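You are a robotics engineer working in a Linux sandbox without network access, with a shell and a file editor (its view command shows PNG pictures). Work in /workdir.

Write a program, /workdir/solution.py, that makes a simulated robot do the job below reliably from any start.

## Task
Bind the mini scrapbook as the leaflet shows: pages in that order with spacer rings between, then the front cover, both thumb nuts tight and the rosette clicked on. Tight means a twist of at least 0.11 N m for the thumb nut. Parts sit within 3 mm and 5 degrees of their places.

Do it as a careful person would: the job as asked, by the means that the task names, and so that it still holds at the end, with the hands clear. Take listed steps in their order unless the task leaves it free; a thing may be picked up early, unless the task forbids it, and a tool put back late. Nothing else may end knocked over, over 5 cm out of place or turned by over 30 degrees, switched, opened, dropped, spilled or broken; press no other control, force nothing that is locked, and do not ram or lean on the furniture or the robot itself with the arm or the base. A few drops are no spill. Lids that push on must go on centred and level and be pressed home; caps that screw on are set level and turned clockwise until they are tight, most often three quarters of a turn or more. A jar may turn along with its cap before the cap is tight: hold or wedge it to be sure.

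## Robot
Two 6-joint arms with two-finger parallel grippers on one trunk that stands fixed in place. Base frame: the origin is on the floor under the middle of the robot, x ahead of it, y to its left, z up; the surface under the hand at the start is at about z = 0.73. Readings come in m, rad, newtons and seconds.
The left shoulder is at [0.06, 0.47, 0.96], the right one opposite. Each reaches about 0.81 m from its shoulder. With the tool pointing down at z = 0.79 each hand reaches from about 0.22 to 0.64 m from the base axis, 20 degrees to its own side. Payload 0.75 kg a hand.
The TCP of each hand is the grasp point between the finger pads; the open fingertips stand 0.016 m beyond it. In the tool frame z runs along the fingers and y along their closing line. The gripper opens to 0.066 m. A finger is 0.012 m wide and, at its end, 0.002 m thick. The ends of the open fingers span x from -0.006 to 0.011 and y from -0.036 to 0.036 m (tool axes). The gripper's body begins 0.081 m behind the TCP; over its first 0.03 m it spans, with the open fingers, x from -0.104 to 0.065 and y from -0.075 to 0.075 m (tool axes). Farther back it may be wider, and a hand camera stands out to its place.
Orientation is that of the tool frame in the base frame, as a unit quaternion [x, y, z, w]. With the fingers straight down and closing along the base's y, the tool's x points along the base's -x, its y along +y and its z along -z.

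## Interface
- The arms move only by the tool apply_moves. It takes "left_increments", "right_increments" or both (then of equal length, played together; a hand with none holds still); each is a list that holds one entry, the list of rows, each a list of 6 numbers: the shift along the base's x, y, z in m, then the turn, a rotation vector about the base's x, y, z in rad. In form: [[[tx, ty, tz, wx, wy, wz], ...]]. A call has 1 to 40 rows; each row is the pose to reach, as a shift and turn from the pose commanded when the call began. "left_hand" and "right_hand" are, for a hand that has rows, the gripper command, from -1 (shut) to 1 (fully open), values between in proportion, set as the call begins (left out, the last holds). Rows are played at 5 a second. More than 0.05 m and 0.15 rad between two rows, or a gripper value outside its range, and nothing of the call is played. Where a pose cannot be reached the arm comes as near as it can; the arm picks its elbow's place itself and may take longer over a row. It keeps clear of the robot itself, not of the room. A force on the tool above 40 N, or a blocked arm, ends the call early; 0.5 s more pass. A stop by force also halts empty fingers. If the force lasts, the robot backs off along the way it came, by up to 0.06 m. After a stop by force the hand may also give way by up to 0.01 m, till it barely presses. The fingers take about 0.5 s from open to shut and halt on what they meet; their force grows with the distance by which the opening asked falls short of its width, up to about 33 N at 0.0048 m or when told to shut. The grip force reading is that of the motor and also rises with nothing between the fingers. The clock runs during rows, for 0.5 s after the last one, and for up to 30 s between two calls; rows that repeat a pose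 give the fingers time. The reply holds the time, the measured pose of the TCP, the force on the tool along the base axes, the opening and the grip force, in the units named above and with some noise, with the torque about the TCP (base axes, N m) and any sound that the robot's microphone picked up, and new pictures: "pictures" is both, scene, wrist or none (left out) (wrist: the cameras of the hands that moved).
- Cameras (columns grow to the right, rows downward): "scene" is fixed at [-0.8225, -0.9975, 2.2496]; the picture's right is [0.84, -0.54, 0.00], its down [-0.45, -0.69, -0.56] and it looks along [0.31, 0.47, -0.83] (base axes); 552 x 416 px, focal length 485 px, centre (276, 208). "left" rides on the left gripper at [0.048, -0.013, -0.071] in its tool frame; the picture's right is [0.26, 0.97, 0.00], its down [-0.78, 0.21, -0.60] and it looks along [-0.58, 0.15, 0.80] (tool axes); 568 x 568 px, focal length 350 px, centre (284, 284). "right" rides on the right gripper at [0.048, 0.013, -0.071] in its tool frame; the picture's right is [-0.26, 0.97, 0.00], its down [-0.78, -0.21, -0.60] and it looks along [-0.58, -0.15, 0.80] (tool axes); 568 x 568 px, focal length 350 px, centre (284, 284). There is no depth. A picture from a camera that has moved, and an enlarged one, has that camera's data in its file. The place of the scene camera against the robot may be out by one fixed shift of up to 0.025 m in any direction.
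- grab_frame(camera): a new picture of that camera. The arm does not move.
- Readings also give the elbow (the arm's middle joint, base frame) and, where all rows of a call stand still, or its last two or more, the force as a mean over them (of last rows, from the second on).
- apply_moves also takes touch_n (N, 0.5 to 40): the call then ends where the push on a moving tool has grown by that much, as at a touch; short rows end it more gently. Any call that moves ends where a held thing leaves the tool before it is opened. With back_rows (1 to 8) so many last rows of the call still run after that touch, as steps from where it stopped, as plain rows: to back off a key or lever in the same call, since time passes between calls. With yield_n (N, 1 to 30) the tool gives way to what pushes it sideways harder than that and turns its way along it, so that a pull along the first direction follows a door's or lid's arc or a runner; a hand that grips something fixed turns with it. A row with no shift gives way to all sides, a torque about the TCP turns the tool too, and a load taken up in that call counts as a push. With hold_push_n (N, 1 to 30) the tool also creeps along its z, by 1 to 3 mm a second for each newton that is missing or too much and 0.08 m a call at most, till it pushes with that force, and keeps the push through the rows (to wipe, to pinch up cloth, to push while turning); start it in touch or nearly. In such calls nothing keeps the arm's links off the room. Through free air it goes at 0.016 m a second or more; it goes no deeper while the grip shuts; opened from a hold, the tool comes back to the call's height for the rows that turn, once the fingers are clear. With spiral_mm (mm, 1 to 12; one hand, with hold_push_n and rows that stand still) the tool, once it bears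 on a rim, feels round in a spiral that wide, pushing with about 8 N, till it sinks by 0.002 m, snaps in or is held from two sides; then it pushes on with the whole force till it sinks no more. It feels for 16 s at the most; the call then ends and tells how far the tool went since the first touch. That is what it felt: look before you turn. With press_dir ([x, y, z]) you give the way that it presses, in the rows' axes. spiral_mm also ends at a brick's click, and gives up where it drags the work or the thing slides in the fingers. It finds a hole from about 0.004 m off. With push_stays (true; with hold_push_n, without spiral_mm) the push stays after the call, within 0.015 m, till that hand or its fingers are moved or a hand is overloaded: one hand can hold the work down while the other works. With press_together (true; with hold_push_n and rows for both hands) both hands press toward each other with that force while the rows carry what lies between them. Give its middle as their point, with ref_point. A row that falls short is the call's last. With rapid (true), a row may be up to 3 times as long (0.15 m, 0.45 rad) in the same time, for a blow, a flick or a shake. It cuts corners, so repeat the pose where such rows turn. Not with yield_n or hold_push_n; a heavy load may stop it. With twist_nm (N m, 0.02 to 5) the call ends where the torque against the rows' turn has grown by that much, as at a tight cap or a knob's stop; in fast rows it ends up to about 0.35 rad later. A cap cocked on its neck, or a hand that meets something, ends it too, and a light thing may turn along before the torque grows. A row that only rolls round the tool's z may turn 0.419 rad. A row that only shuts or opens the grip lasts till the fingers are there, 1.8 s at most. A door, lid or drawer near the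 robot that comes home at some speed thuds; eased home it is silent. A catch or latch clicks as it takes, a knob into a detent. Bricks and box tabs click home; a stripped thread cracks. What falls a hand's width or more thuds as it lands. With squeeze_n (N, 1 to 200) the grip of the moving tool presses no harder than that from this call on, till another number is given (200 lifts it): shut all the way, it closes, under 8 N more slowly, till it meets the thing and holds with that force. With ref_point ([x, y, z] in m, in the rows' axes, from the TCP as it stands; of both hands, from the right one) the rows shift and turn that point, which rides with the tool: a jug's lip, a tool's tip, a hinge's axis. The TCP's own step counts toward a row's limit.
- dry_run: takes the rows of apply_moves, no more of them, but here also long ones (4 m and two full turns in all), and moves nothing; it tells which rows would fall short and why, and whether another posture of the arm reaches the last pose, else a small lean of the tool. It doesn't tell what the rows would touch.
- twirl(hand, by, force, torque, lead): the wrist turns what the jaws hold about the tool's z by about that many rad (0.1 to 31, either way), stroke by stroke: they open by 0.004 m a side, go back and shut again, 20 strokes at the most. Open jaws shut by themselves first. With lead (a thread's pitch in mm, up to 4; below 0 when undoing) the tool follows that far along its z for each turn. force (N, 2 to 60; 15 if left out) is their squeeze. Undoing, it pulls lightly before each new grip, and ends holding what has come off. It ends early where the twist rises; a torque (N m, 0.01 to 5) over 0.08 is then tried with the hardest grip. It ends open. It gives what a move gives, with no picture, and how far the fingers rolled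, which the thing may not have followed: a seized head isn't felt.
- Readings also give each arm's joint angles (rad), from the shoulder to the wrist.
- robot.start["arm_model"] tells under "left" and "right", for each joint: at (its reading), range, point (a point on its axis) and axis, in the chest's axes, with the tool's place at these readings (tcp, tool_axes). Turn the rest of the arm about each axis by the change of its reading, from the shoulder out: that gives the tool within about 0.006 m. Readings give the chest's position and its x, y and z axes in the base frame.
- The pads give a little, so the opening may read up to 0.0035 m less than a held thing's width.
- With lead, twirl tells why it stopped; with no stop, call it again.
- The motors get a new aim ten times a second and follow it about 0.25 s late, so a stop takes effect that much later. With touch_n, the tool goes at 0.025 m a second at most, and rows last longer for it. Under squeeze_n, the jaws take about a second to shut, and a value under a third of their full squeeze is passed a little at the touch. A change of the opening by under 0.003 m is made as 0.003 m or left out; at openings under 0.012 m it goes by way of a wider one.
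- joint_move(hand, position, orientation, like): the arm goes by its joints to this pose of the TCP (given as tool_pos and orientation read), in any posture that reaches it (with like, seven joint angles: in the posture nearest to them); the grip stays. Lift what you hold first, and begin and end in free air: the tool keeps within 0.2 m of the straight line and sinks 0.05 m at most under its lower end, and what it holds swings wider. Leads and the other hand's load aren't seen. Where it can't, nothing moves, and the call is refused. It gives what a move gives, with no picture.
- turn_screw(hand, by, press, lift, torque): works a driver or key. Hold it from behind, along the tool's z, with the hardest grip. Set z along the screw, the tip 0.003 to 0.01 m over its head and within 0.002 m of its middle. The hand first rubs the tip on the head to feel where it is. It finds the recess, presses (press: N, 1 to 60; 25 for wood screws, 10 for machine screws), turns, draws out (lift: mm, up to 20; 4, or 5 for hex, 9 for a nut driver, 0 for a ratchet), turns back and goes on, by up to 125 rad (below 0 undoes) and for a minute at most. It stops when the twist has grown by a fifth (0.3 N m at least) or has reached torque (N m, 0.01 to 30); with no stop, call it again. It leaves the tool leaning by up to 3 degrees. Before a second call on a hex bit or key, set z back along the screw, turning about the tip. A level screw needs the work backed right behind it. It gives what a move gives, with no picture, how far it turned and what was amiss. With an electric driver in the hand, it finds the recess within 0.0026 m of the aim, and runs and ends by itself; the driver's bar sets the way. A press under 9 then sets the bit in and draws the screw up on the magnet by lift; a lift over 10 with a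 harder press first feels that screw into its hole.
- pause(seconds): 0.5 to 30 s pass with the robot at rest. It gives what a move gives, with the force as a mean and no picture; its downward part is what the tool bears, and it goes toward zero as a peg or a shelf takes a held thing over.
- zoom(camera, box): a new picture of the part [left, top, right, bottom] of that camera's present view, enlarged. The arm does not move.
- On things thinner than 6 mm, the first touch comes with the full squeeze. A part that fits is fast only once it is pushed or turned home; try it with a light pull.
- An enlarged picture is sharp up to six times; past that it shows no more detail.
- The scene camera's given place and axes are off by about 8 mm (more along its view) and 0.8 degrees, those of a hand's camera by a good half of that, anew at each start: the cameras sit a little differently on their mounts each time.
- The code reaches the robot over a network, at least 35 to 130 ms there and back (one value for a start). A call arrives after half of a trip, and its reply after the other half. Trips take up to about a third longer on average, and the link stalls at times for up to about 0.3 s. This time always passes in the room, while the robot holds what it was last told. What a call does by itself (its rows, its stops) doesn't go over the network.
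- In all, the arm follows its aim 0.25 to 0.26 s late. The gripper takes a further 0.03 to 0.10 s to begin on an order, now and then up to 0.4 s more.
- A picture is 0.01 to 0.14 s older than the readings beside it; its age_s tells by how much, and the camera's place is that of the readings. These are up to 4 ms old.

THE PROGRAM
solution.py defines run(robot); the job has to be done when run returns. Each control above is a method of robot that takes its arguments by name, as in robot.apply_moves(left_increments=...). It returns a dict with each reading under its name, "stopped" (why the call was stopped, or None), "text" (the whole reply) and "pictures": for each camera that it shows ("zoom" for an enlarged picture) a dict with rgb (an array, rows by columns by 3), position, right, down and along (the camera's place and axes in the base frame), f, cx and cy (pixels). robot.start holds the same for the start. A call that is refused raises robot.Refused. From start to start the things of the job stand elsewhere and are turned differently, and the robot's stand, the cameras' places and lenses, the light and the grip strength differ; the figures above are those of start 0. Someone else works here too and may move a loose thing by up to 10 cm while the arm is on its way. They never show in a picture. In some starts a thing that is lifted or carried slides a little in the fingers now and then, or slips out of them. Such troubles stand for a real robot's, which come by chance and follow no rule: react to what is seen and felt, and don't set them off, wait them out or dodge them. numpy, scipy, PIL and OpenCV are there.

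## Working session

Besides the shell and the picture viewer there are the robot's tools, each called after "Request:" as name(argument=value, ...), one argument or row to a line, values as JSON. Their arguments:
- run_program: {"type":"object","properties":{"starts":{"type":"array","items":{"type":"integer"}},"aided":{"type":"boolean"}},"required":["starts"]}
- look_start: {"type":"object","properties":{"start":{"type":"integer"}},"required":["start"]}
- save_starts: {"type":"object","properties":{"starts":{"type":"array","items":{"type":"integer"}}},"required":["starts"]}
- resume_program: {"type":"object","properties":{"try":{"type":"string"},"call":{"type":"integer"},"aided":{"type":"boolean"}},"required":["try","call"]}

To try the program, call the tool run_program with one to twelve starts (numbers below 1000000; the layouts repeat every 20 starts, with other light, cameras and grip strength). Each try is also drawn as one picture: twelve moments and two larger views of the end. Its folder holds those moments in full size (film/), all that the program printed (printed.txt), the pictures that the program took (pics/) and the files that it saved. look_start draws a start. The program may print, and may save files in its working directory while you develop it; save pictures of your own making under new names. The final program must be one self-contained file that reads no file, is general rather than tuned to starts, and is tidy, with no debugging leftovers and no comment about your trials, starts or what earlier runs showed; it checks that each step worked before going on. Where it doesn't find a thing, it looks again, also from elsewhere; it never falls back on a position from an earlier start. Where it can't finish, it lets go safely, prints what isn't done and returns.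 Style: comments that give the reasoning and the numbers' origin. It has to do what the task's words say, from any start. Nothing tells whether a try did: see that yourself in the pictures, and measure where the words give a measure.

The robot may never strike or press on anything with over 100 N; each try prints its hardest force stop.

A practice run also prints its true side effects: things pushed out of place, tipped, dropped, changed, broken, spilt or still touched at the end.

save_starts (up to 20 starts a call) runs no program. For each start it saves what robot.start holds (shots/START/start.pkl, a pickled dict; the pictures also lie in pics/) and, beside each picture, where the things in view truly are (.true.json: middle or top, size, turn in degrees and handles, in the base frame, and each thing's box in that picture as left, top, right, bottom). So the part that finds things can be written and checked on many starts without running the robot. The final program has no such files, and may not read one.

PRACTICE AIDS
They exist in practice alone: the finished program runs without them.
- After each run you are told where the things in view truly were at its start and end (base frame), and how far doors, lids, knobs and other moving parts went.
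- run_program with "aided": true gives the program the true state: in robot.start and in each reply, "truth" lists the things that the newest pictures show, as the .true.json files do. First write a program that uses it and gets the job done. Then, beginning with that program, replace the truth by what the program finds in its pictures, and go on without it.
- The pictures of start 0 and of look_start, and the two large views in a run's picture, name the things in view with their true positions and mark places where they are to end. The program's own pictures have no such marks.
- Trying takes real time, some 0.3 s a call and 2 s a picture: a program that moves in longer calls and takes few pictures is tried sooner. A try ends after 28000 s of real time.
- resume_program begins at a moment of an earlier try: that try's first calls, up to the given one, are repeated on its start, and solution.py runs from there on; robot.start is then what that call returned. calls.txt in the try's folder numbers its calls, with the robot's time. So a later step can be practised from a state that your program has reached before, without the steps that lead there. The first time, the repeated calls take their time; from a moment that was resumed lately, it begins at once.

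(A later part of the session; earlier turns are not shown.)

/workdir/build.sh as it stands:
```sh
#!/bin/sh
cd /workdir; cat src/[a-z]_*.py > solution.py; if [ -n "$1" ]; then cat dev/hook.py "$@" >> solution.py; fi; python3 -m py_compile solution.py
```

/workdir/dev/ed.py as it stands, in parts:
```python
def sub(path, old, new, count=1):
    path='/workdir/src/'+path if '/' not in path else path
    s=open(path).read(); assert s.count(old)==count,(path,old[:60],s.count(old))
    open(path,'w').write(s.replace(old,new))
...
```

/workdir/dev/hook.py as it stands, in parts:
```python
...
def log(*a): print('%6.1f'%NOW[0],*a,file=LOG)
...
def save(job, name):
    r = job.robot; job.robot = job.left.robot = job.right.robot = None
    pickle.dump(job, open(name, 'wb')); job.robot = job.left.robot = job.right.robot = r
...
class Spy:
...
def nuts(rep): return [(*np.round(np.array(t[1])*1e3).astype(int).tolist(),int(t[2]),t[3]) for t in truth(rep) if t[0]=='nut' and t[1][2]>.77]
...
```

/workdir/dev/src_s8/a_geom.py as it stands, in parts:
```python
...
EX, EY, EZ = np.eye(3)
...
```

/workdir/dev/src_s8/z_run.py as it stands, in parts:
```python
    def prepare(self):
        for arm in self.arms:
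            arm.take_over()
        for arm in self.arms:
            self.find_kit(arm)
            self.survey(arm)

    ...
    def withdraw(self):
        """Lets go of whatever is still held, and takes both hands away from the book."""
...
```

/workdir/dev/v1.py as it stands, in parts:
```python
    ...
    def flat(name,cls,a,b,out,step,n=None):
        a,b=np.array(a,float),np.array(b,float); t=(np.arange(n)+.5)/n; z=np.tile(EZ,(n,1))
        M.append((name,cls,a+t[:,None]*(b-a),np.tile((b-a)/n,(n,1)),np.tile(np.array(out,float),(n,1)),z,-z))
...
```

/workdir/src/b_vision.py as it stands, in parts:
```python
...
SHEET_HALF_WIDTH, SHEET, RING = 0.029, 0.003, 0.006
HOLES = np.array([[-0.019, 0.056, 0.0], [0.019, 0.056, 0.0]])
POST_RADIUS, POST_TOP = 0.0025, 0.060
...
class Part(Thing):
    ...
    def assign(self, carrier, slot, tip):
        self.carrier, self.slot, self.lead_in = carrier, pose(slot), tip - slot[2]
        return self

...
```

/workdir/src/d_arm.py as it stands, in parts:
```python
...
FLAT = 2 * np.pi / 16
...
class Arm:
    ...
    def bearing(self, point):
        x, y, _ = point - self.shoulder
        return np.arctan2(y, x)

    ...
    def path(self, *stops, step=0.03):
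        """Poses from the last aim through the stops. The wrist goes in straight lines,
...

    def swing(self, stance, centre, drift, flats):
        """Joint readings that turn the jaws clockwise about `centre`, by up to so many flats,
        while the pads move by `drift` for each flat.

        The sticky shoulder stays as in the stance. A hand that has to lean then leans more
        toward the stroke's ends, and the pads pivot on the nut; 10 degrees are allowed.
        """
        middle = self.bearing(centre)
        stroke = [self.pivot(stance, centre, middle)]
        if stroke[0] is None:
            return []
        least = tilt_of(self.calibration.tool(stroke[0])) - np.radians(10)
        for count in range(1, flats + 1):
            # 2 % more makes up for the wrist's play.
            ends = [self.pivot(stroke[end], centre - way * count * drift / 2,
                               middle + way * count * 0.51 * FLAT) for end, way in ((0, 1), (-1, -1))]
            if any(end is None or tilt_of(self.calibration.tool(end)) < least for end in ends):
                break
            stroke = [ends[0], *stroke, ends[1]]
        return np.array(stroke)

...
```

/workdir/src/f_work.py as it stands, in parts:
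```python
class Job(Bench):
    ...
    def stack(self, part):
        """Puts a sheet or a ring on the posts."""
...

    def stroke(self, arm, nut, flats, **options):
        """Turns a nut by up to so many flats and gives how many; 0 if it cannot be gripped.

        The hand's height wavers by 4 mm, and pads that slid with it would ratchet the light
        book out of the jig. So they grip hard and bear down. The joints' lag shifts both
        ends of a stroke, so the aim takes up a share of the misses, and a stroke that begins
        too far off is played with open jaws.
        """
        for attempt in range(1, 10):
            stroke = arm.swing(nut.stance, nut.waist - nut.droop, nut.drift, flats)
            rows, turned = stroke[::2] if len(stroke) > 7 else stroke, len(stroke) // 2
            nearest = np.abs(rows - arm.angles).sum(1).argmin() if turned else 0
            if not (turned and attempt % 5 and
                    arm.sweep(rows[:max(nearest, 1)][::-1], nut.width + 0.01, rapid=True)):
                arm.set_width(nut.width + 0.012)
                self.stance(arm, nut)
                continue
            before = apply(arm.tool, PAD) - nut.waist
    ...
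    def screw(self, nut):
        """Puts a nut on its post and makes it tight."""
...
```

```bash
cd /workdir && grep -n -E "^ *[0-9.]+ (>|<) (screw|tighten|run_down|seated|mount)|turn|TEXT" runs/034_start1/log.txt | cut -c1-170 | sed -n 1,120p
```

```text
109:  98.5 > seated left front cover
114: 101.3 < seated True
115: 101.3 > screw thumb nut
116: 101.3 > mount thumb nut
162: 140.0 > run_down right thumb nut
164: 144.7 turn -1.0 -0.9 z-2.3 az -19 lean 14 w 15.8 g 25 tw -0.03 e [ 4 -8  4 -6 10  9] [(446, -19, 808, -86, 0)]
166: 150.1 turn -0.4 -0.8 z-0.2 az -19 lean 14 w 15.8 g 25 tw -0.02 e [ 4  0 -5 -3 16  9] [(446, -19, 808, 139, 0)]
168: 155.4 turn 0.7 -0.9 z-0.3 az -19 lean 14 w 15.8 g 25 tw 0.03 e [ 5 -4  2 -3  1 12] [(446, -19, 808, 4, 0)]
170: 160.9 turn 0.6 -0.5 z1.6 az -19 lean 14 w 15.8 g 25 tw -0.01 e [ 7 -4 10 -8 -7 17] [(446, -19, 808, -132, 0)]
172: 165.5 turn -2.3 -0.5 z-3.6 az -7 lean 9 w 15.8 g 25 tw -0.03 e [ 3 -5 -3 -9 11 14] [(446, -19, 807, 106, 0)]
174: 169.8 turn 0.0 -0.7 z0.3 az -7 lean 9 w 16.8 g 25 tw -0.01 e [ 4 -1 -1 -6  8 15] [(446, -19, 807, -9, 0)]
176: 174.2 turn -0.1 -0.7 z0.5 az -7 lean 9 w 15.8 g 25 tw -0.03 e [ 5  3 -7 -7 12 18] [(446, -19, 807, -120, 0)]
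178: 178.6 turn 0.5 -0.6 z0.7 az -7 lean 10 w 16.8 g 24 tw -0.02 e [ 4  0  0 -2  5  9] [(446, -19, 806, 123, 0)]
180: 182.9 turn 0.2 -0.4 z-0.6 az -7 lean 9 w 15.8 g 24 tw -0.02 e [ 5 -1  0 -7  7 14] [(447, -19, 806, 15, 0)]
182: 187.2 turn 0.8 -0.5 z0.5 az -7 lean 9 w 16.8 g 25 tw -0.00 e [ 7 -2  7 -7 -1 19] [(446, -19, 806, -102, 0)]
184: 191.5 turn -0.6 -0.1 z-1.2 az -7 lean 10 w 15.8 g 25 tw -0.03 e [ 4  0 -3 -3  8 13] [(446, -19, 806, 150, 0)]
186: 195.8 turn 0.2 -0.4 z-0.4 az -7 lean 10 w 16.8 g 25 tw -0.01 e [ 6 -1  2 -6  3 17] [(446, -19, 806, 34, 0)]
188: 200.1 turn 0.2 -0.7 z-1.1 az -7 lean 10 w 15.8 g 25 tw -0.06 e [ 5  0 -2 -2  6 14] [(446, -19, 805, -75, 0)]
190: 204.5 turn -0.1 -0.5 z-2.6 az -7 lean 10 w 16.8 g 25 tw 0.02 e [ 4 -1 -6 -1 11  8] [(447, -19, 805, 169, 0)]
192: 208.8 turn 0.1 -0.4 z-0.6 az -7 lean 10 w 15.8 g 25 tw -0.00 e [ 6 -1  1 -6  3 17] [(447, -19, 805, 60, 0)]
194: 213.1 turn 0.3 -0.6 z-0.9 az -7 lean 10 w 16.8 g 25 tw -0.01 e [ 7  1 -4 -8  7 18] [(446, -19, 805, -55, 0)]
196: 217.2 turn 1.5 -0.4 z0.2 az 5 lean 8 w 15.8 g 25 tw -0.01 e [ 6  0  1 -1  7 16] [(447, -19, 804, -152, 0)]
197: 217.2 > tighten right thumb nut
199: 224.7 turn -0.1 -0.0 z-1.0 az 15 lean 6 w 15.8 g 25 tw -0.03 e [ 4 -4  5  0  2  3] [(446, -19, 804, 128, 0)]
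201: 232.2 TEXT stopped in row 14 (right hand): the torque grew by the amount asked; the commanded pose is now the measured one
202: 233.0 turn 0.0 -0.3 z-0.5 az 19 lean 6 w 16.8 g 25 tw 0.03 e [ -1 -15  -7   2   2  -1] [(446, -19, 804, 67, 0)]
204: 237.1 turn 0.7 0.4 z-0.0 az 39 lean 6 w 15.8 g 25 tw 0.14 e [ 5 -2  4 -8  0 18] [(446, -19, 804, 63, 0)]
206: 241.2 turn -0.1 -0.4 z-1.5 az 39 lean 5 w 15.8 g 25 tw 0.13 e [ 4 -2  0 -2  1 11] [(447, -19, 804, 62, 0)]
208: 245.1 turn 0.6 0.2 z-1.9 az 39 lean 5 w 15.8 g 25 tw 0.14 e [ 3 -7  8 -3 -1 17] [(446, -19, 804, 62, 0)]
209: 245.1 < tighten True
211: 246.1 > seated right thumb nut
216: 248.8 < seated True
217: 248.8 > screw thumb nut
218: 248.8 > mount thumb nut
265: 283.6 > run_down right thumb nut
267: 287.8 turn -2.2 -0.3 z-1.0 az -15 lean 5 w 15.8 g 25 tw -0.03 e [ 1 -7  7 -9  5 15] [(445, -19, 805, 62, 1), (407, -19, 808, -82, 1)]
269: 292.6 turn -2.3 -0.0 z-1.3 az -16 lean 5 w 15.8 g 25 tw -0.04 e [-1 -7  3 -7  9  8] [(446, -19, 804, 63, 0), (408, -19, 808, 142, 0)]
271: 297.5 turn -1.3 -0.2 z0.6 az -16 lean 6 w 15.8 g 25 tw -0.02 e [-2 -4  4 -3  5  3] [(445, -19, 804, 63, 0), (407, -19, 808, 6, 0)]
273: 302.2 turn -2.4 -0.8 z-0.7 az -15 lean 5 w 15.8 g 25 tw -0.03 e [ -1  -3  -1 -11   7  17] [(444, -19, 805, 63, 2), (406, -19, 808, -128, 2)]
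275: 306.9 turn -0.6 -0.2 z0.9 az -15 lean 6 w 15.8 g 25 tw -0.00 e [-1 -3  3 -6  4 15] [(445, -19, 804, 63, 0), (407, -19, 807, 97, 0)]
277: 311.7 turn 0.0 0.1 z0.7 az -16 lean 6 w 15.8 g 25 tw -0.00 e [ 0 -2  3 -6  5  6] [(446, -19, 804, 62, 1), (408, -19, 807, -39, 1)]
279: 316.4 turn 0.3 0.1 z-0.2 az -16 lean 7 w 15.8 g 25 tw 0.01 e [ 0 -5  6 -5  3 12] [(446, -19, 804, 62, 0), (408, -19, 806, -173, 0)]
281: 321.3 turn -1.2 -0.2 z-1.9 az -15 lean 6 w 15.8 g 25 tw -0.02 e [  0  -4   0 -11   8  15] [(445, -19, 804, 63, 0), (407, -19, 806, 52, 0)]
283: 326.1 turn -0.8 -0.0 z-0.6 az -16 lean 6 w 15.8 g 24 tw 0.01 e [-2 -6  7 -7  1  7] [(446, -19, 804, 62, 0), (408, -19, 806, -83, 0)]
285: 330.9 turn 0.0 -0.1 z-0.1 az -16 lean 7 w 15.8 g 25 tw -0.03 e [-1 -1 -1 -6  9  9] [(446, -19, 804, 62, 0), (408, -19, 806, 142, 0)]
287: 335.8 turn -1.1 0.1 z-0.3 az -16 lean 6 w 15.8 g 25 tw -0.01 e [-2 -6  8 -9 -2  4] [(446, -19, 804, 63, 0), (408, -19, 805, 6, 0)]
289: 340.5 turn 0.2 0.1 z-0.5 az -15 lean 7 w 15.8 g 25 tw -0.02 e [ 0 -6  9 -9  0 20] [(446, -19, 804, 63, 0), (408, -19, 805, -128, 0)]
291: 345.1 turn -0.1 0.0 z-0.9 az -15 lean 7 w 15.8 g 25 tw -0.00 e [-1 -4  4 -9  4 15] [(446, -19, 804, 63, 0), (408, -19, 805, 97, 0)]
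293: 349.8 turn -0.5 0.1 z0.1 az -15 lean 6 w 15.8 g 25 tw -0.04 e [ -1  -3   5 -11   1  18] [(446, -19, 804, 63, 0), (408, -19, 804, -38, 0)]
295: 353.9 turn -0.6 0.1 z-1.3 az 7 lean 4 w 16.8 g 25 tw -0.05 e [-1 -5  5 -8  4 11] [(446, -19, 804, 63, 0), (408, -19, 804, -130, 0)]
296: 353.9 > tighten right thumb nut
298: 359.8 turn -0.0 -0.3 z-0.5 az 19 lean 3 w 15.8 g 25 tw -0.01 e [-1 -5  5 -6  3 10] [(447, -19, 804, 62, 0), (409, -19, 804, 175, 0)]
300: 366.1 turn -0.3 -0.1 z-0.1 az 19 lean 3 w 16.8 g 25 tw 0.03 e [-1 -5  7 -5 -1  9] [(446, -19, 804, 62, 0), (408, -20, 804, 107, 0)]
302: 372.8 TEXT stopped in row 11 (right hand): the torque grew by the amount asked; the commanded pose is now the measured one
303: 373.6 turn 0.8 -0.1 z0.3 az 41 lean 3 w 15.8 g 25 tw -0.01 e [  0 -14  -8  -2   2   3] [(446, -19, 804, 63, 0), (408, -19, 804, 65, 0)]
305: 377.6 turn -0.5 -0.1 z-2.0 az 42 lean 3 w 15.8 g 25 tw 0.08 e [-1 -5  1 -2  1  6] [(446, -20, 804, 62, 0), (408, -20, 804, 64, 0)]
307: 381.5 turn -1.7 -0.7 z-3.0 az 42 lean 2 w 15.8 g 25 tw 0.07 e [ 1 -7  1 -7 -3 16] [(447, -19, 804, 61, 0), (409, -19, 804, 63, 0)]
309: 385.4 turn -0.8 -0.5 z-2.9 az 42 lean 2 w 15.8 g 25 tw 0.07 e [  0 -10   5  -4  -4  13] [(448, -19, 804, 61, 0), (410, -19, 804, 63, 0)]
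311: 389.3 turn -0.1 -0.6 z-1.8 az 42 lean 2 w 15.8 g 25 tw 0.05 e [  2 -10   6  -8  -4  11] [(448, -19, 804, 60, 0), (410, -19, 804, 62, 0)]
313: 393.2 turn 0.4 -0.6 z-2.1 az 42 lean 3 w 15.8 g 24 tw -0.01 e [ 2 -9  2 -6  3 12] [(448, -19, 804, 60, 0), (410, -19, 804, 62, 0)]
315: 397.1 turn -0.1 -0.6 z-1.7 az 42 lean 2 w 15.8 g 25 tw 0.03 e [  2 -11   5  -6  -3  10] [(448, -19, 804, 61, 0), (410, -19, 804, 62, 0)]
317: 401.1 turn -0.0 -0.5 z-1.1 az 42 lean 2 w 15.8 g 25 tw 0.04 e [  2 -11   5  -6  -3  10] [(448, -19, 804, 60, 0), (410, -19, 804, 62, 0)]
319: 405.2 turn -0.4 -0.5 z-2.2 az 42 lean 2 w 15.8 g 25 tw 0.01 e [  2 -10   0  -6   2   9] [(448, -19, 804, 60, 0), (410, -19, 804, 62, 0)]
320: 405.2 < tighten False
322: 406.4 > seated right thumb nut
327: 409.1 < seated True
334: 416.1 > tighten right thumb nut
336: 419.4 TEXT stopped in row 5 (right hand): the torque grew by the amount asked; the commanded pose is now the measured one
337: 420.3 turn -1.6 0.3 z0.0 az 84 lean 3 w 15.8 g 25 tw -0.02 e [  0 -15  -5   0   0   3] [(446, -18, 805, 63, 0), (408, -19, 804, 62, 0)]
339: 423.9 turn 1.1 -0.6 z-1.1 az 41 lean 3 w 15.8 g 25 tw -0.04 e [  0 -10   0   2   6   1] [(448, -19, 804, 60, 0), (410, -19, 804, 60, 0)]
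341: 428.0 turn 0.2 -0.6 z0.2 az 42 lean 3 w 15.8 g 26 tw -0.01 e [ 2 -9  4 -5 -3  9] [(448, -19, 804, 60, 0), (410, -19, 804, 60, 0)]
343: 431.9 turn 0.9 -0.5 z-0.4 az 41 lean 3 w 16.2 g 26 tw -0.06 e [ 2 -7 -1 -3  6  6] [(448, -19, 804, 60, 0), (410, -19, 804, 60, 0)]
345: 435.7 turn 1.4 -0.5 z0.7 az 41 lean 3 w 15.8 g 25 tw -0.03 e [ 3 -7  3 -5  3  3] [(448, -19, 804, 61, 0), (410, -19, 804, 60, 0)]
347: 439.7 turn -0.4 -0.5 z-0.6 az 42 lean 3 w 15.8 g 25 tw 0.01 e [  2 -10   7  -4  -6   6] [(448, -19, 804, 60, 0), (410, -19, 804, 60, 0)]
349: 443.6 turn 0.1 -0.5 z-1.8 az 42 lean 3 w 16.2 g 26 tw -0.04 e [  2 -10   1  -4   3   8] [(448, -19, 804, 60, 0), (410, -19, 804, 60, 0)]
351: 447.5 turn -0.3 -0.4 z-1.3 az 41 lean 3 w 16.2 g 25 tw -0.06 e [  0 -10   2   0   0   1] [(448, -19, 804, 60, 0), (410, -19, 804, 60, 0)]
353: 451.5 turn 1.0 -0.3 z0.1 az 41 lean 3 w 16.2 g 25 tw -0.12 e [ 1 -7  0 -3  5  5] [(448, -19, 804, 60, 0), (410, -19, 804, 60, 0)]
354: 451.5 < tighten False
356: 452.5 > seated right thumb nut
361: 455.2 < seated True
369: 462.7 > tighten right thumb nut
371: 466.1 TEXT stopped in row 5 (right hand): the torque grew by the amount asked; the commanded pose is now the measured one
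372: 467.0 turn -0.6 0.5 z0.7 az 82 lean 2 w 15.8 g 25 tw -0.02 e [  0 -17  -1  -1  -4   6] [(447, -19, 804, 62, 0), (409, -19, 804, 61, 0)]
374: 470.6 turn -0.7 0.1 z-1.2 az 42 lean 2 w 16.2 g 25 tw -0.06 e [  2 -10   4  -8  -4  10] [(448, -19, 804, 60, 0), (410, -19, 804, 60, 0)]
376: 474.5 turn 0.5 0.2 z-0.4 az 41 lean 3 w 15.8 g 25 tw -0.06 e [ 0 -7 -1 -2  5  1] [(448, -19, 804, 61, 0), (410, -19, 804, 60, 0)]
378: 478.4 turn -0.1 0.1 z0.8 az 41 lean 3 w 15.8 g 25 tw -0.05 e [ 1 -7  5 -5 -5  4] [(448, -19, 804, 60, 0), (410, -19, 804, 60, 0)]
380: 482.3 turn 0.2 0.2 z-1.4 az 41 lean 3 w 15.8 g 25 tw -0.03 e [  1 -12   7  -5  -3   4] [(448, -19, 804, 60, 0), (410, -19, 804, 60, 0)]
382: 486.2 turn -0.1 -0.2 z-1.5 az 41 lean 2 w 15.8 g 25 tw -0.05 e [  1 -11   6  -6  -3   5] [(448, -19, 804, 60, 0), (410, -19, 804, 60, 0)]
384: 490.0 turn -0.1 -0.2 z-1.5 az 41 lean 2 w 15.8 g 26 tw -0.02 e [  2 -11   6  -6  -2   7] [(448, -19, 804, 60, 0), (410, -19, 804, 60, 0)]
386: 493.9 turn -0.2 0.0 z-1.5 az 42 lean 2 w 16.2 g 25 tw -0.04 e [  2 -10   2  -8   1  10] [(448, -19, 804, 60, 0), (410, -19, 804, 60, 0)]
388: 498.0 turn -0.2 0.1 z-0.2 az 41 lean 3 w 15.8 g 26 tw -0.02 e [ 0 -8  1 -2  0  0] [(448, -19, 804, 60, 0), (410, -19, 804, 60, 0)]
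389: 498.0 < tighten False
391: 499.0 > seated right thumb nut
395: 501.7 < seated True
403: 509.3 > tighten right thumb nut
405: 512.9 TEXT stopped in row 5 (right hand): the torque grew by the amount asked; the commanded pose is now the measured one
406: 513.7 turn -0.8 0.6 z1.3 az 82 lean 3 w 15.8 g 25 tw -0.00 e [  1 -17  -3  -3  -3   4] [(448, -19, 804, 62, 0), (410, -19, 804, 61, 0)]
408: 517.4 turn -0.8 0.2 z-1.5 az 41 lean 3 w 15.8 g 25 tw -0.03 e [ -1 -10   4  -2  -5   4] [(447, -19, 804, 61, 0), (409, -19, 804, 60, 0)]
410: 521.4 turn 0.4 0.1 z-0.8 az 41 lean 3 w 15.8 g 24 tw -0.02 e [ 1 -8  2 -6  2  7] [(448, -19, 804, 61, 0), (410, -19, 804, 60, 0)]
412: 525.5 turn -0.4 0.2 z-1.3 az 41 lean 3 w 15.8 g 25 tw -0.06 e [  2 -11   5  -9  -3   6] [(448, -19, 804, 61, 0), (410, -19, 804, 60, 0)]
414: 529.4 turn -0.6 -0.2 z-1.0 az 42 lean 3 w 15.8 g 24 tw -0.04 e [  2 -10   3  -7  -4  10] [(448, -19, 804, 60, 0), (410, -19, 804, 60, 0)]
416: 533.2 turn -1.1 0.2 z-1.8 az 42 lean 3 w 16.2 g 25 tw -0.09 e [  0 -11   2  -4  -5   7] [(448, -19, 804, 60, 0), (410, -19, 804, 60, 0)]
418: 537.1 turn -1.3 -0.1 z-1.3 az 42 lean 3 w 16.2 g 25 tw -0.07 e [ 0 -9 -1 -4 -4  9] [(448, -19, 804, 60, 0), (410, -19, 804, 60, 0)]
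420: 541.2 turn 0.3 0.1 z-0.5 az 41 lean 3 w 15.8 g 25 tw -0.01 e [ 2 -7 -4 -7  6  3] [(448, -19, 804, 60, 0), (410, -19, 804, 60, 0)]
422: 545.2 turn 0.4 -0.0 z0.4 az 41 lean 3 w 15.8 g 26 tw -0.05 e [-1 -7  1 -1  0  0] [(448, -19, 804, 60, 0), (410, -19, 804, 60, 0)]
423: 545.2 < tighten False
425: 546.4 > seated right thumb nut
430: 549.1 < seated True
```

```bash
cd /workdir && for s in 6 15 9 35 0; do echo == $s; awk '/> tighten/{p=1} p{print} /< tighten/{p=0}' runs/034_start$s/log.txt | grep -v " back " | cut -c1-150; done
```

```text
== 6
 279.6 > tighten right thumb nut
 287.4 turn 0.7 -0.4 z0.3 az 8 lean 32 w 15.9 g 34 tw 0.06 e [ 3 -2 10 -5 -7  8] [(547, -19, 804, -150, 0)]
 294.5 turn -0.4 -0.5 z-4.2 az 8 lean 32 w 16.6 g 33 tw -0.01 e [ 1 -5  1  2  1  2] [(547, -19, 804, 140, 0)]
 301.5 TEXT stopped in row 14 (right hand): the torque grew by the amount asked; the commanded pose is now the measured one
 302.3 turn 0.9 -0.7 z2.3 az 16 lean 29 w 15.9 g 33 tw -0.02 e [  0 -19   0  -1  -6   4] [(548, -19, 804, 88, 0)]
 305.5 TEXT stopped in row 5 (right hand): the torque grew by the amount asked; the commanded pose is now the measured one
 306.3 turn -1.1 0.4 z0.1 az 51 lean 24 w 16.6 g 33 tw -0.05 e [  0 -16  -6   0   0   0] [(547, -19, 804, 90, 1)]
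 309.4 TEXT stopped in row 5 (right hand): the torque grew by the amount asked; the commanded pose is now the measured one
 310.2 turn 1.5 -0.3 z1.0 az 50 lean 25 w 16.6 g 33 tw -0.03 e [  2 -16  -6  -7   1   9] [(547, -19, 804, 89, 0)]
 313.1 TEXT stopped in row 5 (right hand): the torque grew by the amount asked; the commanded pose is now the measured one
 313.9 turn -0.5 0.3 z0.7 az 50 lean 24 w 16.6 g 33 tw -0.02 e [  1 -17  -5  -3   0   4] [(547, -19, 804, 90, 1)]
 313.9 < tighten True
 463.5 > tighten right thumb nut
 471.0 turn -1.5 -0.1 z-2.3 az 11 lean 19 w 15.9 g 33 tw 0.01 e [ 1 -7  8 -8 -4 11] [(507, -20, 804, 77, 1), (545, -19, 805, 89, 1)]
 478.0 turn 0.2 0.0 z-1.0 az 11 lean 20 w 16.6 g 33 tw 0.11 e [ 2 -4  2 -8  7 19] [(507, -20, 804, 9, 1), (545, -19, 805, 89, 1)]
 483.0 TEXT stopped in row 4 (right hand): the torque grew by the amount asked; the commanded pose is now the measured one
 483.8 turn -1.1 0.0 z-0.6 az 71 lean 18 w 15.9 g 32 tw -0.06 e [  0 -13 -12   0   5   1] [(508, -20, 804, 4, 0), (546, -19, 804, 90, 0)]
 487.0 TEXT stopped in row 5 (right hand): the torque grew by the amount asked; the commanded pose is now the measured one
 487.8 turn -0.8 -0.3 z-0.4 az 45 lean 15 w 16.6 g 33 tw -0.03 e [  0 -16  -6   0   0   0] [(509, -19, 804, -5, 0), (547, -19, 804, 89, 0)]
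 490.8 TEXT stopped in row 4 (right hand): the torque grew by the amount asked; the commanded pose is now the measured one
 491.6 turn 2.3 -1.0 z2.7 az 55 lean 17 w 15.9 g 33 tw -0.03 e [  0 -16  -6   0   0   2] [(510, -19, 804, -5, 0), (548, -19, 804, 88, 0)]
 494.9 TEXT stopped in row 4 (right hand): the torque grew by the amount asked; the commanded pose is now the measured one
 495.6 turn 0.6 -1.1 z1.0 az 57 lean 16 w 15.9 g 33 tw -0.01 e [  0 -16  -7  -1   0   5] [(510, -19, 804, -6, 0), (548, -20, 804, 87, 0)]
 495.6 < tighten True
== 15
 290.6 > tighten left thumb nut
 298.4 turn 0.0 0.3 z-1.9 az -76 lean 30 w 15.8 g 33 tw 0.02 e [ -2  -4  15   5  -9 -12] [(546, 31, 804, -143, 0)]
 306.1 turn 0.6 0.5 z-0.1 az -76 lean 30 w 16.7 g 33 tw 0.00 e [ -2   0   9   2  -1 -12] [(546, 31, 804, 148, 0)]
 313.7 TEXT stopped in row 14 (left hand): the torque grew by the amount asked; the commanded pose is now the measured one
 314.5 turn 1.9 1.8 z2.2 az -74 lean 30 w 16.2 g 33 tw 0.05 e [ -1 -15  -9   2   5  -5] [(548, 31, 804, 92, 0)]
 317.6 TEXT stopped in row 4 (left hand): the torque grew by the amount asked; the commanded pose is now the measured one
 318.4 turn -2.5 1.0 z-3.0 az -31 lean 23 w 16.0 g 33 tw 0.18 e [  0 -15  -9   1   4  -9] [(549, 31, 804, 91, 1)]
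 321.2 TEXT stopped in row 4 (left hand): the torque grew by the amount asked; the commanded pose is now the measured one
 321.9 turn -1.1 1.1 z-0.9 az -31 lean 23 w 16.4 g 33 tw -0.01 e [  0 -14 -12   3   5  -8] [(548, 31, 804, 92, 0)]
 324.8 TEXT stopped in row 5 (left hand): the torque grew by the amount asked; the commanded pose is now the measured one
 325.5 turn 2.6 1.4 z0.7 az -33 lean 24 w 16.6 g 33 tw 0.00 e [  0 -18  -3   0  -1  -2] [(549, 31, 804, 92, 1)]
 325.5 < tighten True
 495.3 > tighten left thumb nut
 501.8 turn 0.3 -0.5 z-1.7 az -78 lean 20 w 15.8 g 32 tw -0.03 e [-11  -3   6  -5  -2  -6] [(547, 32, 804, 93, 0), (509, 32, 804, 169, 0)]
 508.2 TEXT stopped in row 14 (left hand): the torque grew by the amount asked; the commanded pose is now the measured one
 509.0 turn 2.0 -0.6 z2.5 az -76 lean 20 w 16.7 g 33 tw -0.05 e [ -1 -16  -5   3   0  -6] [(547, 32, 804, 93, 0), (509, 32, 804, 102, 0)]
 513.0 turn 0.0 0.0 z-0.1 az -55 lean 16 w 16.4 g 33 tw -0.00 e [-7 -4 15 -4 -5 -5] [(547, 31, 804, 92, 0), (509, 32, 804, 93, 0)]
 516.1 turn -0.7 4.1 z-3.4 az -55 lean 16 w 27.4 g 0 tw -0.02 e [ -1 -13 -11   2   0  -7] [(548, 31, 804, 92, 0), (510, 32, 804, 94, 0)]
 519.1 TEXT stopped in row 5 (left hand): the torque grew by the amount asked; the commanded pose is now the measured one
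 519.9 turn -2.5 -1.3 z-3.5 az -35 lean 15 w 16.7 g 33 tw 0.03 e [ -1 -16  -6   3   0  -5] [(546, 32, 804, 94, 0), (508, 31, 804, 96, 0)]
 522.7 TEXT stopped in row 5 (left hand): the torque grew by the amount asked; the commanded pose is now the measured one
 523.5 turn -1.5 -1.2 z-1.8 az -35 lean 16 w 16.7 g 33 tw 0.03 e [ -1 -15  -8   1   4  -3] [(546, 32, 804, 94, 0), (508, 31, 804, 96, 0)]
 526.3 TEXT stopped in row 5 (left hand): the torque grew by the amount asked; the commanded pose is now the measured one
 527.1 turn -1.1 -1.2 z-1.0 az -36 lean 16 w 16.7 g 33 tw -0.01 e [ -1 -12 -16   1  10  -5] [(546, 32, 804, 94, 0), (508, 31, 804, 96, 0)]
 527.1 < tighten True
== 9
 308.8 > tighten right thumb nut
 315.7 turn 1.2 -0.7 z2.5 az 9 lean 29 w 16.0 g 29 tw 0.03 e [ 2 -4 13 -4  1 13] [(546, -19, 804, -149, 0)]
 323.1 turn 0.6 -0.3 z1.9 az 8 lean 30 w 16.7 g 29 tw 0.02 e [ 1 -4 15  1 -3  4] [(545, -19, 804, 143, 0)]
 329.0 TEXT stopped in row 7 (right hand): the torque grew by the amount asked; the commanded pose is now the measured one
 329.8 turn -1.0 0.6 z-0.6 az 56 lean 23 w 16.0 g 29 tw -0.07 e [  0 -20  -1   0  -1  -2] [(545, -19, 804, 122, 1)]
 333.0 turn -0.9 -0.4 z1.6 az 32 lean 23 w 16.0 g 29 tw 0.09 e [  2  -9  27  -8 -15  16] [(546, -19, 804, 100, 0)]
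 336.8 turn 0.8 -1.4 z-5.5 az 32 lean 23 w 27.7 g 0 tw 0.02 e [  2 -24  -3   0  -1   5] [(546, -19, 804, 100, 0)]
 340.0 turn -0.6 -0.1 z-4.0 az 32 lean 23 w 27.7 g 0 tw -0.01 e [  4 -22 -11 -12   1  12] [(546, -19, 804, 100, 0)]
 343.9 turn -2.5 -1.3 z-3.5 az 31 lean 22 w 16.0 g 29 tw -0.07 e [  3 -11  -6  -4   8   2] [(547, -19, 804, 94, 0)]
 347.7 turn -1.7 -1.4 z-2.3 az 32 lean 23 w 16.7 g 29 tw 0.07 e [  3 -11  -5  -2   6   8] [(547, -19, 804, 83, 0)]
 350.6 TEXT stopped in row 5 (right hand): the torque grew by the amount asked; the commanded pose is now the measured one
 351.4 turn -1.9 0.0 z0.3 az 52 lean 22 w 16.3 g 29 tw -0.03 e [  0 -18  -3   0  -1   0] [(545, -19, 805, 85, 0)]
 354.6 turn 4.6 0.9 z7.0 az 32 lean 24 w 27.4 g 0 tw 0.00 e [  1 -18  -2  -1  -4   5] [(546, -19, 804, 85, 0)]
 357.7 TEXT stopped in row 4 (right hand): the torque grew by the amount asked; the commanded pose is now the measured one
 358.4 turn 1.5 -0.1 z2.8 az 53 lean 23 w 16.3 g 29 tw 0.01 e [  0 -17  -8  -1   5   4] [(545, -19, 804, 85, 0)]
 361.8 TEXT stopped in row 4 (right hand): the torque grew by the amount asked; the commanded pose is now the measured one
 362.6 turn 0.7 -1.5 z0.3 az 52 lean 23 w 16.3 g 29 tw 0.01 e [  1 -15  -9  -2   5   2] [(547, -19, 804, 83, 0)]
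 362.6 < tighten True
 530.2 > tighten right thumb nut
 537.3 turn -0.0 -0.0 z-1.4 az 11 lean 20 w 16.0 g 29 tw 0.01 e [ 7  3 -4 -2  8  8] [(547, -19, 804, 83, 0), (509, -19, 804, -102, 0)]
 543.6 turn 2.0 3.6 z-0.8 az 11 lean 21 w 27.7 g 0 tw -0.01 e [  5 -15  -1 -10   1  12] [(547, -19, 804, 83, 0), (509, -19, 804, -102, 0)]
 551.2 turn -0.9 1.1 z0.3 az 11 lean 20 w 27.7 g 0 tw -0.03 e [  1 -16   0  -1   0   3] [(547, -19, 804, 83, 0), (509, -19, 804, -102, 0)]
 558.6 turn -1.2 -0.7 z-2.8 az 11 lean 20 w 16.7 g 29 tw 0.07 e [ 2 -4  2  2  8 10] [(546, -19, 804, 84, 0), (508, -19, 804, -172, 0)]
 562.8 TEXT stopped in row 5 (right hand): the torque grew by the amount asked; the commanded pose is now the measured one
 563.6 turn -3.0 2.1 z-4.0 az 68 lean 17 w 16.0 g 29 tw 0.01 e [  1 -14 -10  -3   1   6] [(544, -19, 805, 84, 1), (506, -20, 804, -180, 1)]
 567.2 TEXT stopped in row 6 (right hand): the torque grew by the amount asked; the commanded pose is now the measured one
 568.0 turn -0.0 -0.5 z-0.4 az 37 lean 16 w 16.7 g 29 tw -0.03 e [ -1 -19  -1   2  -4  -1] [(548, -19, 804, 82, 0), (510, -19, 804, 165, 0)]
 571.2 TEXT stopped in row 5 (right hand): the torque grew by the amount asked; the commanded pose is now the measured one
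 572.0 turn -1.2 -0.5 z0.9 az 51 lean 15 w 16.0 g 29 tw 0.07 e [  0 -16  -6   0   0   3] [(547, -19, 804, 83, 0), (509, -19, 804, 166, 0)]
 575.1 TEXT stopped in row 6 (right hand): the torque grew by the amount asked; the commanded pose is now the measured one
 575.9 turn 1.0 -0.3 z-0.2 az 49 lean 16 w 16.0 g 28 tw 0.11 e [  1 -18  -7  -3   1  11] [(547, -19, 804, 83, 0), (509, -19, 804, 165, 0)]
 575.9 < tighten True
== 35
 308.8 > tighten left thumb nut
 315.7 turn 1.2 -0.5 z3.0 az -76 lean 30 w 15.7 g 32 tw 0.00 e [ -6   8  -1   6   5 -13] [(545, 32, 804, -143, 0)]
 324.1 turn 1.2 0.1 z1.1 az -76 lean 30 w 16.8 g 33 tw 0.01 e [ -4   2   7  -1   2 -10] [(546, 31, 804, 149, 0)]
 331.3 TEXT stopped in row 12 (left hand): the torque grew by the amount asked; the commanded pose is now the measured one
 332.1 turn 1.0 -0.5 z1.2 az -53 lean 24 w 15.7 g 33 tw -0.01 e [ -1 -16  -6   3  -1  -2] [(546, 32, 804, 104, 0)]
 336.5 turn -0.9 0.1 z-1.3 az -53 lean 23 w 16.1 g 33 tw -0.02 e [-3 -2 13  3 -3 -3] [(546, 32, 804, 98, 0)]
 339.9 TEXT stopped in row 5 (left hand): the torque grew by the amount asked; the commanded pose is now the measured one
 340.8 turn -0.7 0.6 z-5.2 az -32 lean 23 w 16.8 g 34 tw 0.02 e [ -2 -16  -8   8   3  -9] [(547, 31, 804, 98, 0)]
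 344.5 turn -1.8 0.7 z-3.1 az -53 lean 22 w 16.3 g 33 tw 0.04 e [ -2  -7  12   5  -5 -10] [(547, 31, 804, 97, 0)]
 348.3 turn -1.4 0.8 z-3.0 az -53 lean 23 w 16.3 g 33 tw -0.03 e [-1 -4  2  0  5 -4] [(547, 31, 804, 97, 0)]
 351.3 TEXT stopped in row 4 (left hand): the torque grew by the amount asked; the commanded pose is now the measured one
 352.1 turn -0.4 0.0 z-1.0 az -32 lean 23 w 16.8 g 33 tw 0.00 e [ -1 -16  -8   4   1  -7] [(547, 31, 804, 100, 0)]
 356.2 turn -0.4 0.8 z-1.0 az -53 lean 23 w 16.3 g 34 tw -0.08 e [-2 -4  6  4  4 -5] [(548, 31, 804, 96, 0)]
 359.2 TEXT stopped in row 5 (left hand): the torque grew by the amount asked; the commanded pose is now the measured one
 360.0 turn 0.5 0.7 z-0.1 az -33 lean 23 w 16.8 g 33 tw -0.01 e [  0 -18  -4   2   1  -7] [(548, 31, 804, 100, 0)]
 360.0 < tighten True
 515.8 > tighten left thumb nut
 522.9 turn -0.4 -0.1 z-0.9 az -78 lean 20 w 15.8 g 33 tw 0.01 e [-11   6  -6   2   8 -13] [(509, 32, 804, 170, 0), (547, 31, 804, 100, 0)]
 530.0 turn 1.3 -0.1 z1.2 az -78 lean 20 w 16.8 g 33 tw 0.12 e [-11   1  10  -2  -3 -18] [(509, 31, 804, 102, 0), (547, 31, 804, 101, 0)]
 534.4 turn -0.9 0.9 z-2.2 az -55 lean 16 w 16.6 g 33 tw 0.08 e [ -6   2  -1   2   7 -11] [(510, 32, 804, 90, 1), (548, 31, 804, 100, 1)]
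 537.4 TEXT stopped in row 5 (left hand): the torque grew by the amount asked; the commanded pose is now the measured one
 538.2 turn -2.0 0.5 z-2.9 az -33 lean 15 w 16.6 g 33 tw -0.01 e [ -1 -16  -8   3   2  -4] [(509, 32, 804, 92, 1), (547, 32, 804, 101, 1)]
 541.3 TEXT stopped in row 5 (left hand): the torque grew by the amount asked; the commanded pose is now the measured one
 542.1 turn 0.9 0.4 z-2.7 az -34 lean 16 w 16.6 g 33 tw 0.02 e [ -1 -15  -7   3   1  -2] [(509, 32, 804, 92, 0), (547, 32, 804, 101, 0)]
 544.9 TEXT stopped in row 5 (left hand): the torque grew by the amount asked; the commanded pose is now the measured one
 545.8 turn -0.7 0.6 z-2.5 az -34 lean 16 w 16.6 g 33 tw 0.06 e [  0 -18  -2   1  -2  -5] [(510, 32, 804, 91, 0), (548, 31, 804, 100, 0)]
 545.8 < tighten True
== 0
 225.6 > tighten left thumb nut
 232.8 turn -0.8 0.2 z-1.9 az -79 lean 15 w 16.0 g 33 tw 0.01 e [-3 -8  6  5 -1 -8] [(496, 32, 804, -146, 0)]
 241.0 TEXT stopped in row 14 (left hand): the torque grew by the amount asked; the commanded pose is now the measured one
 241.8 turn 1.7 0.0 z2.0 az -79 lean 16 w 16.8 g 33 tw -0.04 e [  1 -15  -8  -2   4   0] [(497, 31, 804, 145, 0)]
 247.2 turn -0.9 0.0 z-2.2 az -56 lean 12 w 16.8 g 33 tw 0.08 e [ -4  -7   4   8   2 -15] [(497, 32, 804, 129, 0)]
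 251.3 TEXT stopped in row 4 (left hand): the torque grew by the amount asked; the commanded pose is now the measured one
 252.3 turn -0.2 0.1 z-0.4 az -40 lean 12 w 16.0 g 33 tw 0.07 e [  0 -15  -6  -2   0  -4] [(497, 31, 805, 121, 1)]
 256.3 TEXT stopped in row 5 (left hand): the torque grew by the amount asked; the commanded pose is now the measured one
 257.1 turn 1.6 0.5 z0.3 az -39 lean 12 w 16.0 g 33 tw 0.03 e [  0 -16  -6   1   2  -5] [(498, 31, 804, 121, 0)]
 260.5 TEXT stopped in row 5 (left hand): the torque grew by the amount asked; the commanded pose is now the measured one
 261.3 turn -1.7 0.2 z-1.6 az -38 lean 11 w 16.0 g 33 tw 0.07 e [  0 -16  -6  -1  -2  -3] [(497, 31, 804, 121, 0)]
 261.3 < tighten True
 381.9 > tighten left thumb nut
 389.3 turn 0.7 -0.4 z1.3 az -82 lean 7 w 16.0 g 33 tw 0.02 e [ -7   2  -6   3  13 -10] [(458, 31, 804, -150, 0), (496, 31, 804, 122, 0)]
 397.1 turn 0.6 -0.3 z1.1 az -82 lean 7 w 16.8 g 32 tw 0.05 e [-8 -2  1  5  6 -7] [(458, 32, 804, 141, 0), (496, 32, 804, 122, 0)]
 403.2 TEXT stopped in row 10 (left hand): the torque grew by the amount asked; the commanded pose is now the measured one
 404.0 turn 0.5 -0.1 z-0.1 az -46 lean 6 w 16.0 g 32 tw 0.01 e [ -1 -15  -7   3   2  -2] [(459, 31, 804, 111, 0), (497, 32, 804, 123, 0)]
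 407.6 turn 1.7 0.4 z1.1 az -58 lean 6 w 15.6 g 33 tw 0.17 e [ -4   0  -2   0  10 -17] [(459, 32, 804, 99, 0), (497, 31, 804, 121, 0)]
 411.9 turn -0.7 0.8 z-1.7 az -58 lean 5 w 16.0 g 33 tw 0.10 e [ -2  -5   1   0   0 -14] [(460, 31, 804, 99, 0), (498, 31, 804, 121, 0)]
 415.8 turn -0.9 1.1 z-3.2 az -58 lean 5 w 16.0 g 33 tw 0.15 e [ -1 -11   8   0  -5 -17] [(460, 31, 804, 99, 0), (498, 31, 804, 121, 0)]
 419.6 turn -2.3 1.1 z-4.5 az -59 lean 5 w 16.0 g 33 tw 0.13 e [ -1  -3 -15   3  11 -10] [(460, 32, 804, 99, 0), (498, 31, 804, 121, 0)]
 419.6 < tighten True
```

```bash
cd /workdir && for d in runs/03[0-4]_start*; do echo -n "$d "; grep -o -E "force [0-9.]+| g [0-9]+" $d/log.txt | awk '{if($2>m)m=$2} END{print m}'; done 2>/dev/null | column -c 200; grep -n "class Nut" -A32 src/b_vision.py; grep -n "^class Part" -A45 src/b_vision.py
```

```text
270:class Nut(Disc):
271-    """A 16-sided brass nut on a collar 3 mm high."""
272-    radius, foot, top, bore = 0.0089, 0.003, 0.011, 0.0027
273-    pitch, travel = 0.0008, 0.0048
274-    give = 3.3 * MM     # the collar reads 4.5 mm less than the flats
275-    depth, squeeze, entry, catches = 5 * MM, 30, 3.5 * MM, True
276-
277-    def __init__(self):
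278-        super().__init__("thumb nut", "yellow")
279-        self.stance = None          # the arm's joints with the open jaws round it
280-        self.droop = np.zeros(3)    # how far from their aim the pads come to turn it
281-        self.drift = np.zeros(3)    # how their aim must move for each flat, for them not to
282-
283-    @property
284-    def waist(self):
285-        """Where the pads turn it; their lowest corner then clears the cover by 3 mm."""
286-        return apply(self.seat, 8.5 * MM * EZ)
287-
288-
289-class Rosette(Disc):
290-    """A soft rose on a brass socket; its ragged outline averages to a circle 12 mm up."""
291-    radius, foot, top = 0.0145, 0.006, 0.014
292-    depth, squeeze, entry, catches = 7 * MM, 60, 3 * MM, True
293-    shut, give = 0.022, 0.011   # a shut grip would squash it out of shape
294-    roughness, shows_depth = 6 * MM, False
295-
296-    def __init__(self):
297-        super().__init__("rosette", "red")
298-        self.width, self.opening = 0.0265, 0.042
299-
300-    def edges(self, eye):
301-        return circle(0.012 * EZ, self.radius, self.filter, 48)
302-
172:class Part(Thing):
173-    """A thing to be put on the book: its `key` point goes over a pin's tip, `lead_in` above
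174-    its seat, and once it has sunk by `entry` it is surely on the pin."""
175-    carrier, slot, lead_in = None, None, None
176-    entry = 5 * MM
177-    shut = 0.0      # the opening to ask for when taking it
178-    give = 4.5 * MM     # by how much the opening may then read under its width
179-    catches = False     # whether it takes hold of its pin
180-    slant = np.radians(8)   # the most that it may seem to tilt on its seat
181-
182-    def assign(self, carrier, slot, tip):
183-        self.carrier, self.slot, self.lead_in = carrier, pose(slot), tip - slot[2]
184-        return self
185-
186-    @property
187-    def seat(self):
188-        return self.carrier.place @ self.slot
189-
190-    def grip(self, sign, lean):
191-        """The tool's pose in the part's frame; the fingertips end `depth` under the pads'
192-        point, or on the mat. The tips are 10 mm wide and lie 3.5 mm off the tool's axis."""
193-        point, azimuth = self.hold(sign)
194-        depth = self.depth if self.place is None else min(self.depth, self.place[2, 3] + point[2] + 0.5 * MM)
195-        pad = np.array([3.5 * MM, 0, 16 * MM - (depth - 6.5 * MM * np.sin(lean)) / np.cos(lean)])
196-        return pose(point, leaning(azimuth, lean)) @ pose(-pad)
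197-
198-
199-class Sheet(Part):
200-    """A page or the front cover: 3 mm board with two holes; a page bears a photo 6 mm high."""
201-    turns = np.radians(np.arange(0, 360, 6))
202-    width, opening, squeeze = 2 * SHEET_HALF_WIDTH, 0.066, 20
203-    key, depth = HOLES.mean(0), 5 * MM
204-    slant = np.radians(2)   # with one end on a block of the jig it tilts by 2.7 degrees
205-    proof = 0.73    # the long edges alone, which fit anywhere along them, give two thirds
206-
207-    def __init__(self, colour):
208-        self.is_cover = colour == "teal"
209-        super().__init__("front cover" if self.is_cover else colour + " page", colour)
210-        self.boxes = [box((0, 0), SHEET_HALF_WIDTH, 0.0675, 0, SHEET)]
211-        if not self.is_cover:
212-            self.boxes = [box((0, 0.005), SHEET_HALF_WIDTH, 0.0625, 0, SHEET),
213-                          box((0, -0.0255), 0.02, 0.026, SHEET, SHEET + RING)]
214-
215-    def hold(self, sign):
216-        """Edge to edge near the holes, and for the right hand just clear of the jig's blocks."""
217-        return np.array([0, 0.05 if sign > 0 else 0.034, SHEET / 2]), -sign * np.pi / 2bash: column: command not found
```

```bash
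cd /workdir && for d in runs/02[6-9]_start* runs/03[0-4]_start*; do echo -n "${d#runs/}:"; grep -o -E "force [0-9.]+| g [0-9]+" $d/log.txt | awk '{if($2>m)m=$2} END{printf "%s  ", m}'; done 2>/dev/null; echo; ls runs/034_start1; tail -5 runs/034_start1/calls.txt | cut -c1-200; cat runs/034_start1/printed.txt | tail
```

```text
026_start0:33.3  026_start1:26  026_start15:33.3  026_start6:33.7  027_start0:34  027_start1:25.1  027_start15:34  027_start6:33.1  028_start0:33.2  028_start1:24.8  028_start15:33.0  028_start6:32.9  029_start0:33.4  029_start1:25.2  029_start15:34  029_start6:32.9  030_start10:19.5  030_start15:33.5  030_start16:27.5  030_start18:33.6  030_start19:33.3  030_start2:28.5  030_start3:33.5  030_start4:26.3  030_start5:33.3  030_start6:33.3  030_start7:24.7  030_start9:29.5  031_start0:19.2  031_start1:17.4  031_start10:19.1  031_start11:19.1  031_start12:19.3  031_start15:19.2  031_start18:19.6  031_start19:18.8  031_start2:18.5  031_start3:19.3  031_start6:18.6  031_start9:16.8  032_start0:34  032_start1:26  032_start15:34  032_start18:34  032_start29:18.4  032_start30:18.2  032_start31:17.6  032_start6:33.3  033_start15:34  033_start26:25  033_start35:33.0  033_start6:33.1  034_start0:34  034_start1:26  034_start15:34  034_start35:34  034_start6:34  034_start9:30  
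calls.txt
film
film.png
log.txt
pics
printed.txt
solution.py
views.pkl
343 549.1 s apply_moves
344 549.2 s zoom
345 550.6 s apply_moves
346 553.0 s apply_moves
347 553.9 s apply_moves
                                     ~^^^^^^^^^^^^^
  File "solution.py", line 1685, in screw
    raise Unfinished("a thumb nut would not come tight")
sol.Unfinished: a thumb nut would not come tight
```

```bash
cd /workdir && cat dev/ed.py
python3 - <<'EOF'
import sys; sys.path.insert(0,'dev')
from ed import *
sub(D,'''    def swing(self, stance, centre, drift, flats):
        """Joint readings that turn the jaws clockwise about `centre`, by up to so many flats,
        while the pads move by `drift` for each flat.
''','''    def swing(self, stance, centre, drift, flats, phase):
        """Joint readings that turn the jaws clockwise about `centre`, by up to so many flats,
        while the pads move by `drift` for each flat. Halfway they face `phase` off the reach.
''')
sub(D,"        middle = self.bearing(centre)\n","        middle = self.bearing(centre) + phase\n")
sub(F,"    def stroke(self, arm, nut, flats, **options):","    def stroke(self, arm, nut, flats, phase=0.0, **options):")
sub(F,"nut.drift, flats)","nut.drift, flats, phase)")
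EOF
cat > dev/x13.py <<'EOF'
_t=Job.tighten
def tighten(self,arm,nut):
    r=_t(self,arm,nut)
    for twist in (.13,.11,.09):
        for k in range(6):
            ph=(k/6-.5)*FLAT
            self.stroke(arm,nut,1,ph,twist_nm=twist)
            log('SCAN',twist,'%.0f'%np.degrees(ph),'stop' if 'torque grew' in arm.heard else '-','%.2f'%arm.twist,'w %.1f'%(arm.width*1e3),nuts(arm.reply))
    return True
Job.tighten=tighten
def run(robot):
    robot=Spy(robot,3000); job=Job(robot); k=-1
    try:
        job.prepare()
        cover=job.sheets[-1]; job.stack(cover.assign(job.back,SHEET*EZ,POST_TOP))
        for nut,hole in zip(job.nuts,HOLES[::-1]): job.screw(nut.assign(job.back,hole+.051*EZ,POST_TOP))
    except Exception: log(traceback.format_exc()); print(traceback.format_exc()[-200:])
    job.withdraw(); save(job,'job.pkl')
EOF
./build.sh dev/x13.py
```

```text
def sub(path, old, new, count=1):
    path='/workdir/src/'+path if '/' not in path else path
    s=open(path).read(); assert s.count(old)==count,(path,old[:60],s.count(old))
    open(path,'w').write(s.replace(old,new))
def between(path, a, b, new):
    path='/workdir/src/'+path if '/' not in path else path
    s=open(path).read(); i=s.index(a); j=s.index(b,i) if b else len(s); open(path,'w').write(s[:i]+new+s[j:])
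A,B,C,D,E,F,Z='a_geom.py b_vision.py c_find.py d_arm.py e_job.py f_work.py z_run.py'.split()
```

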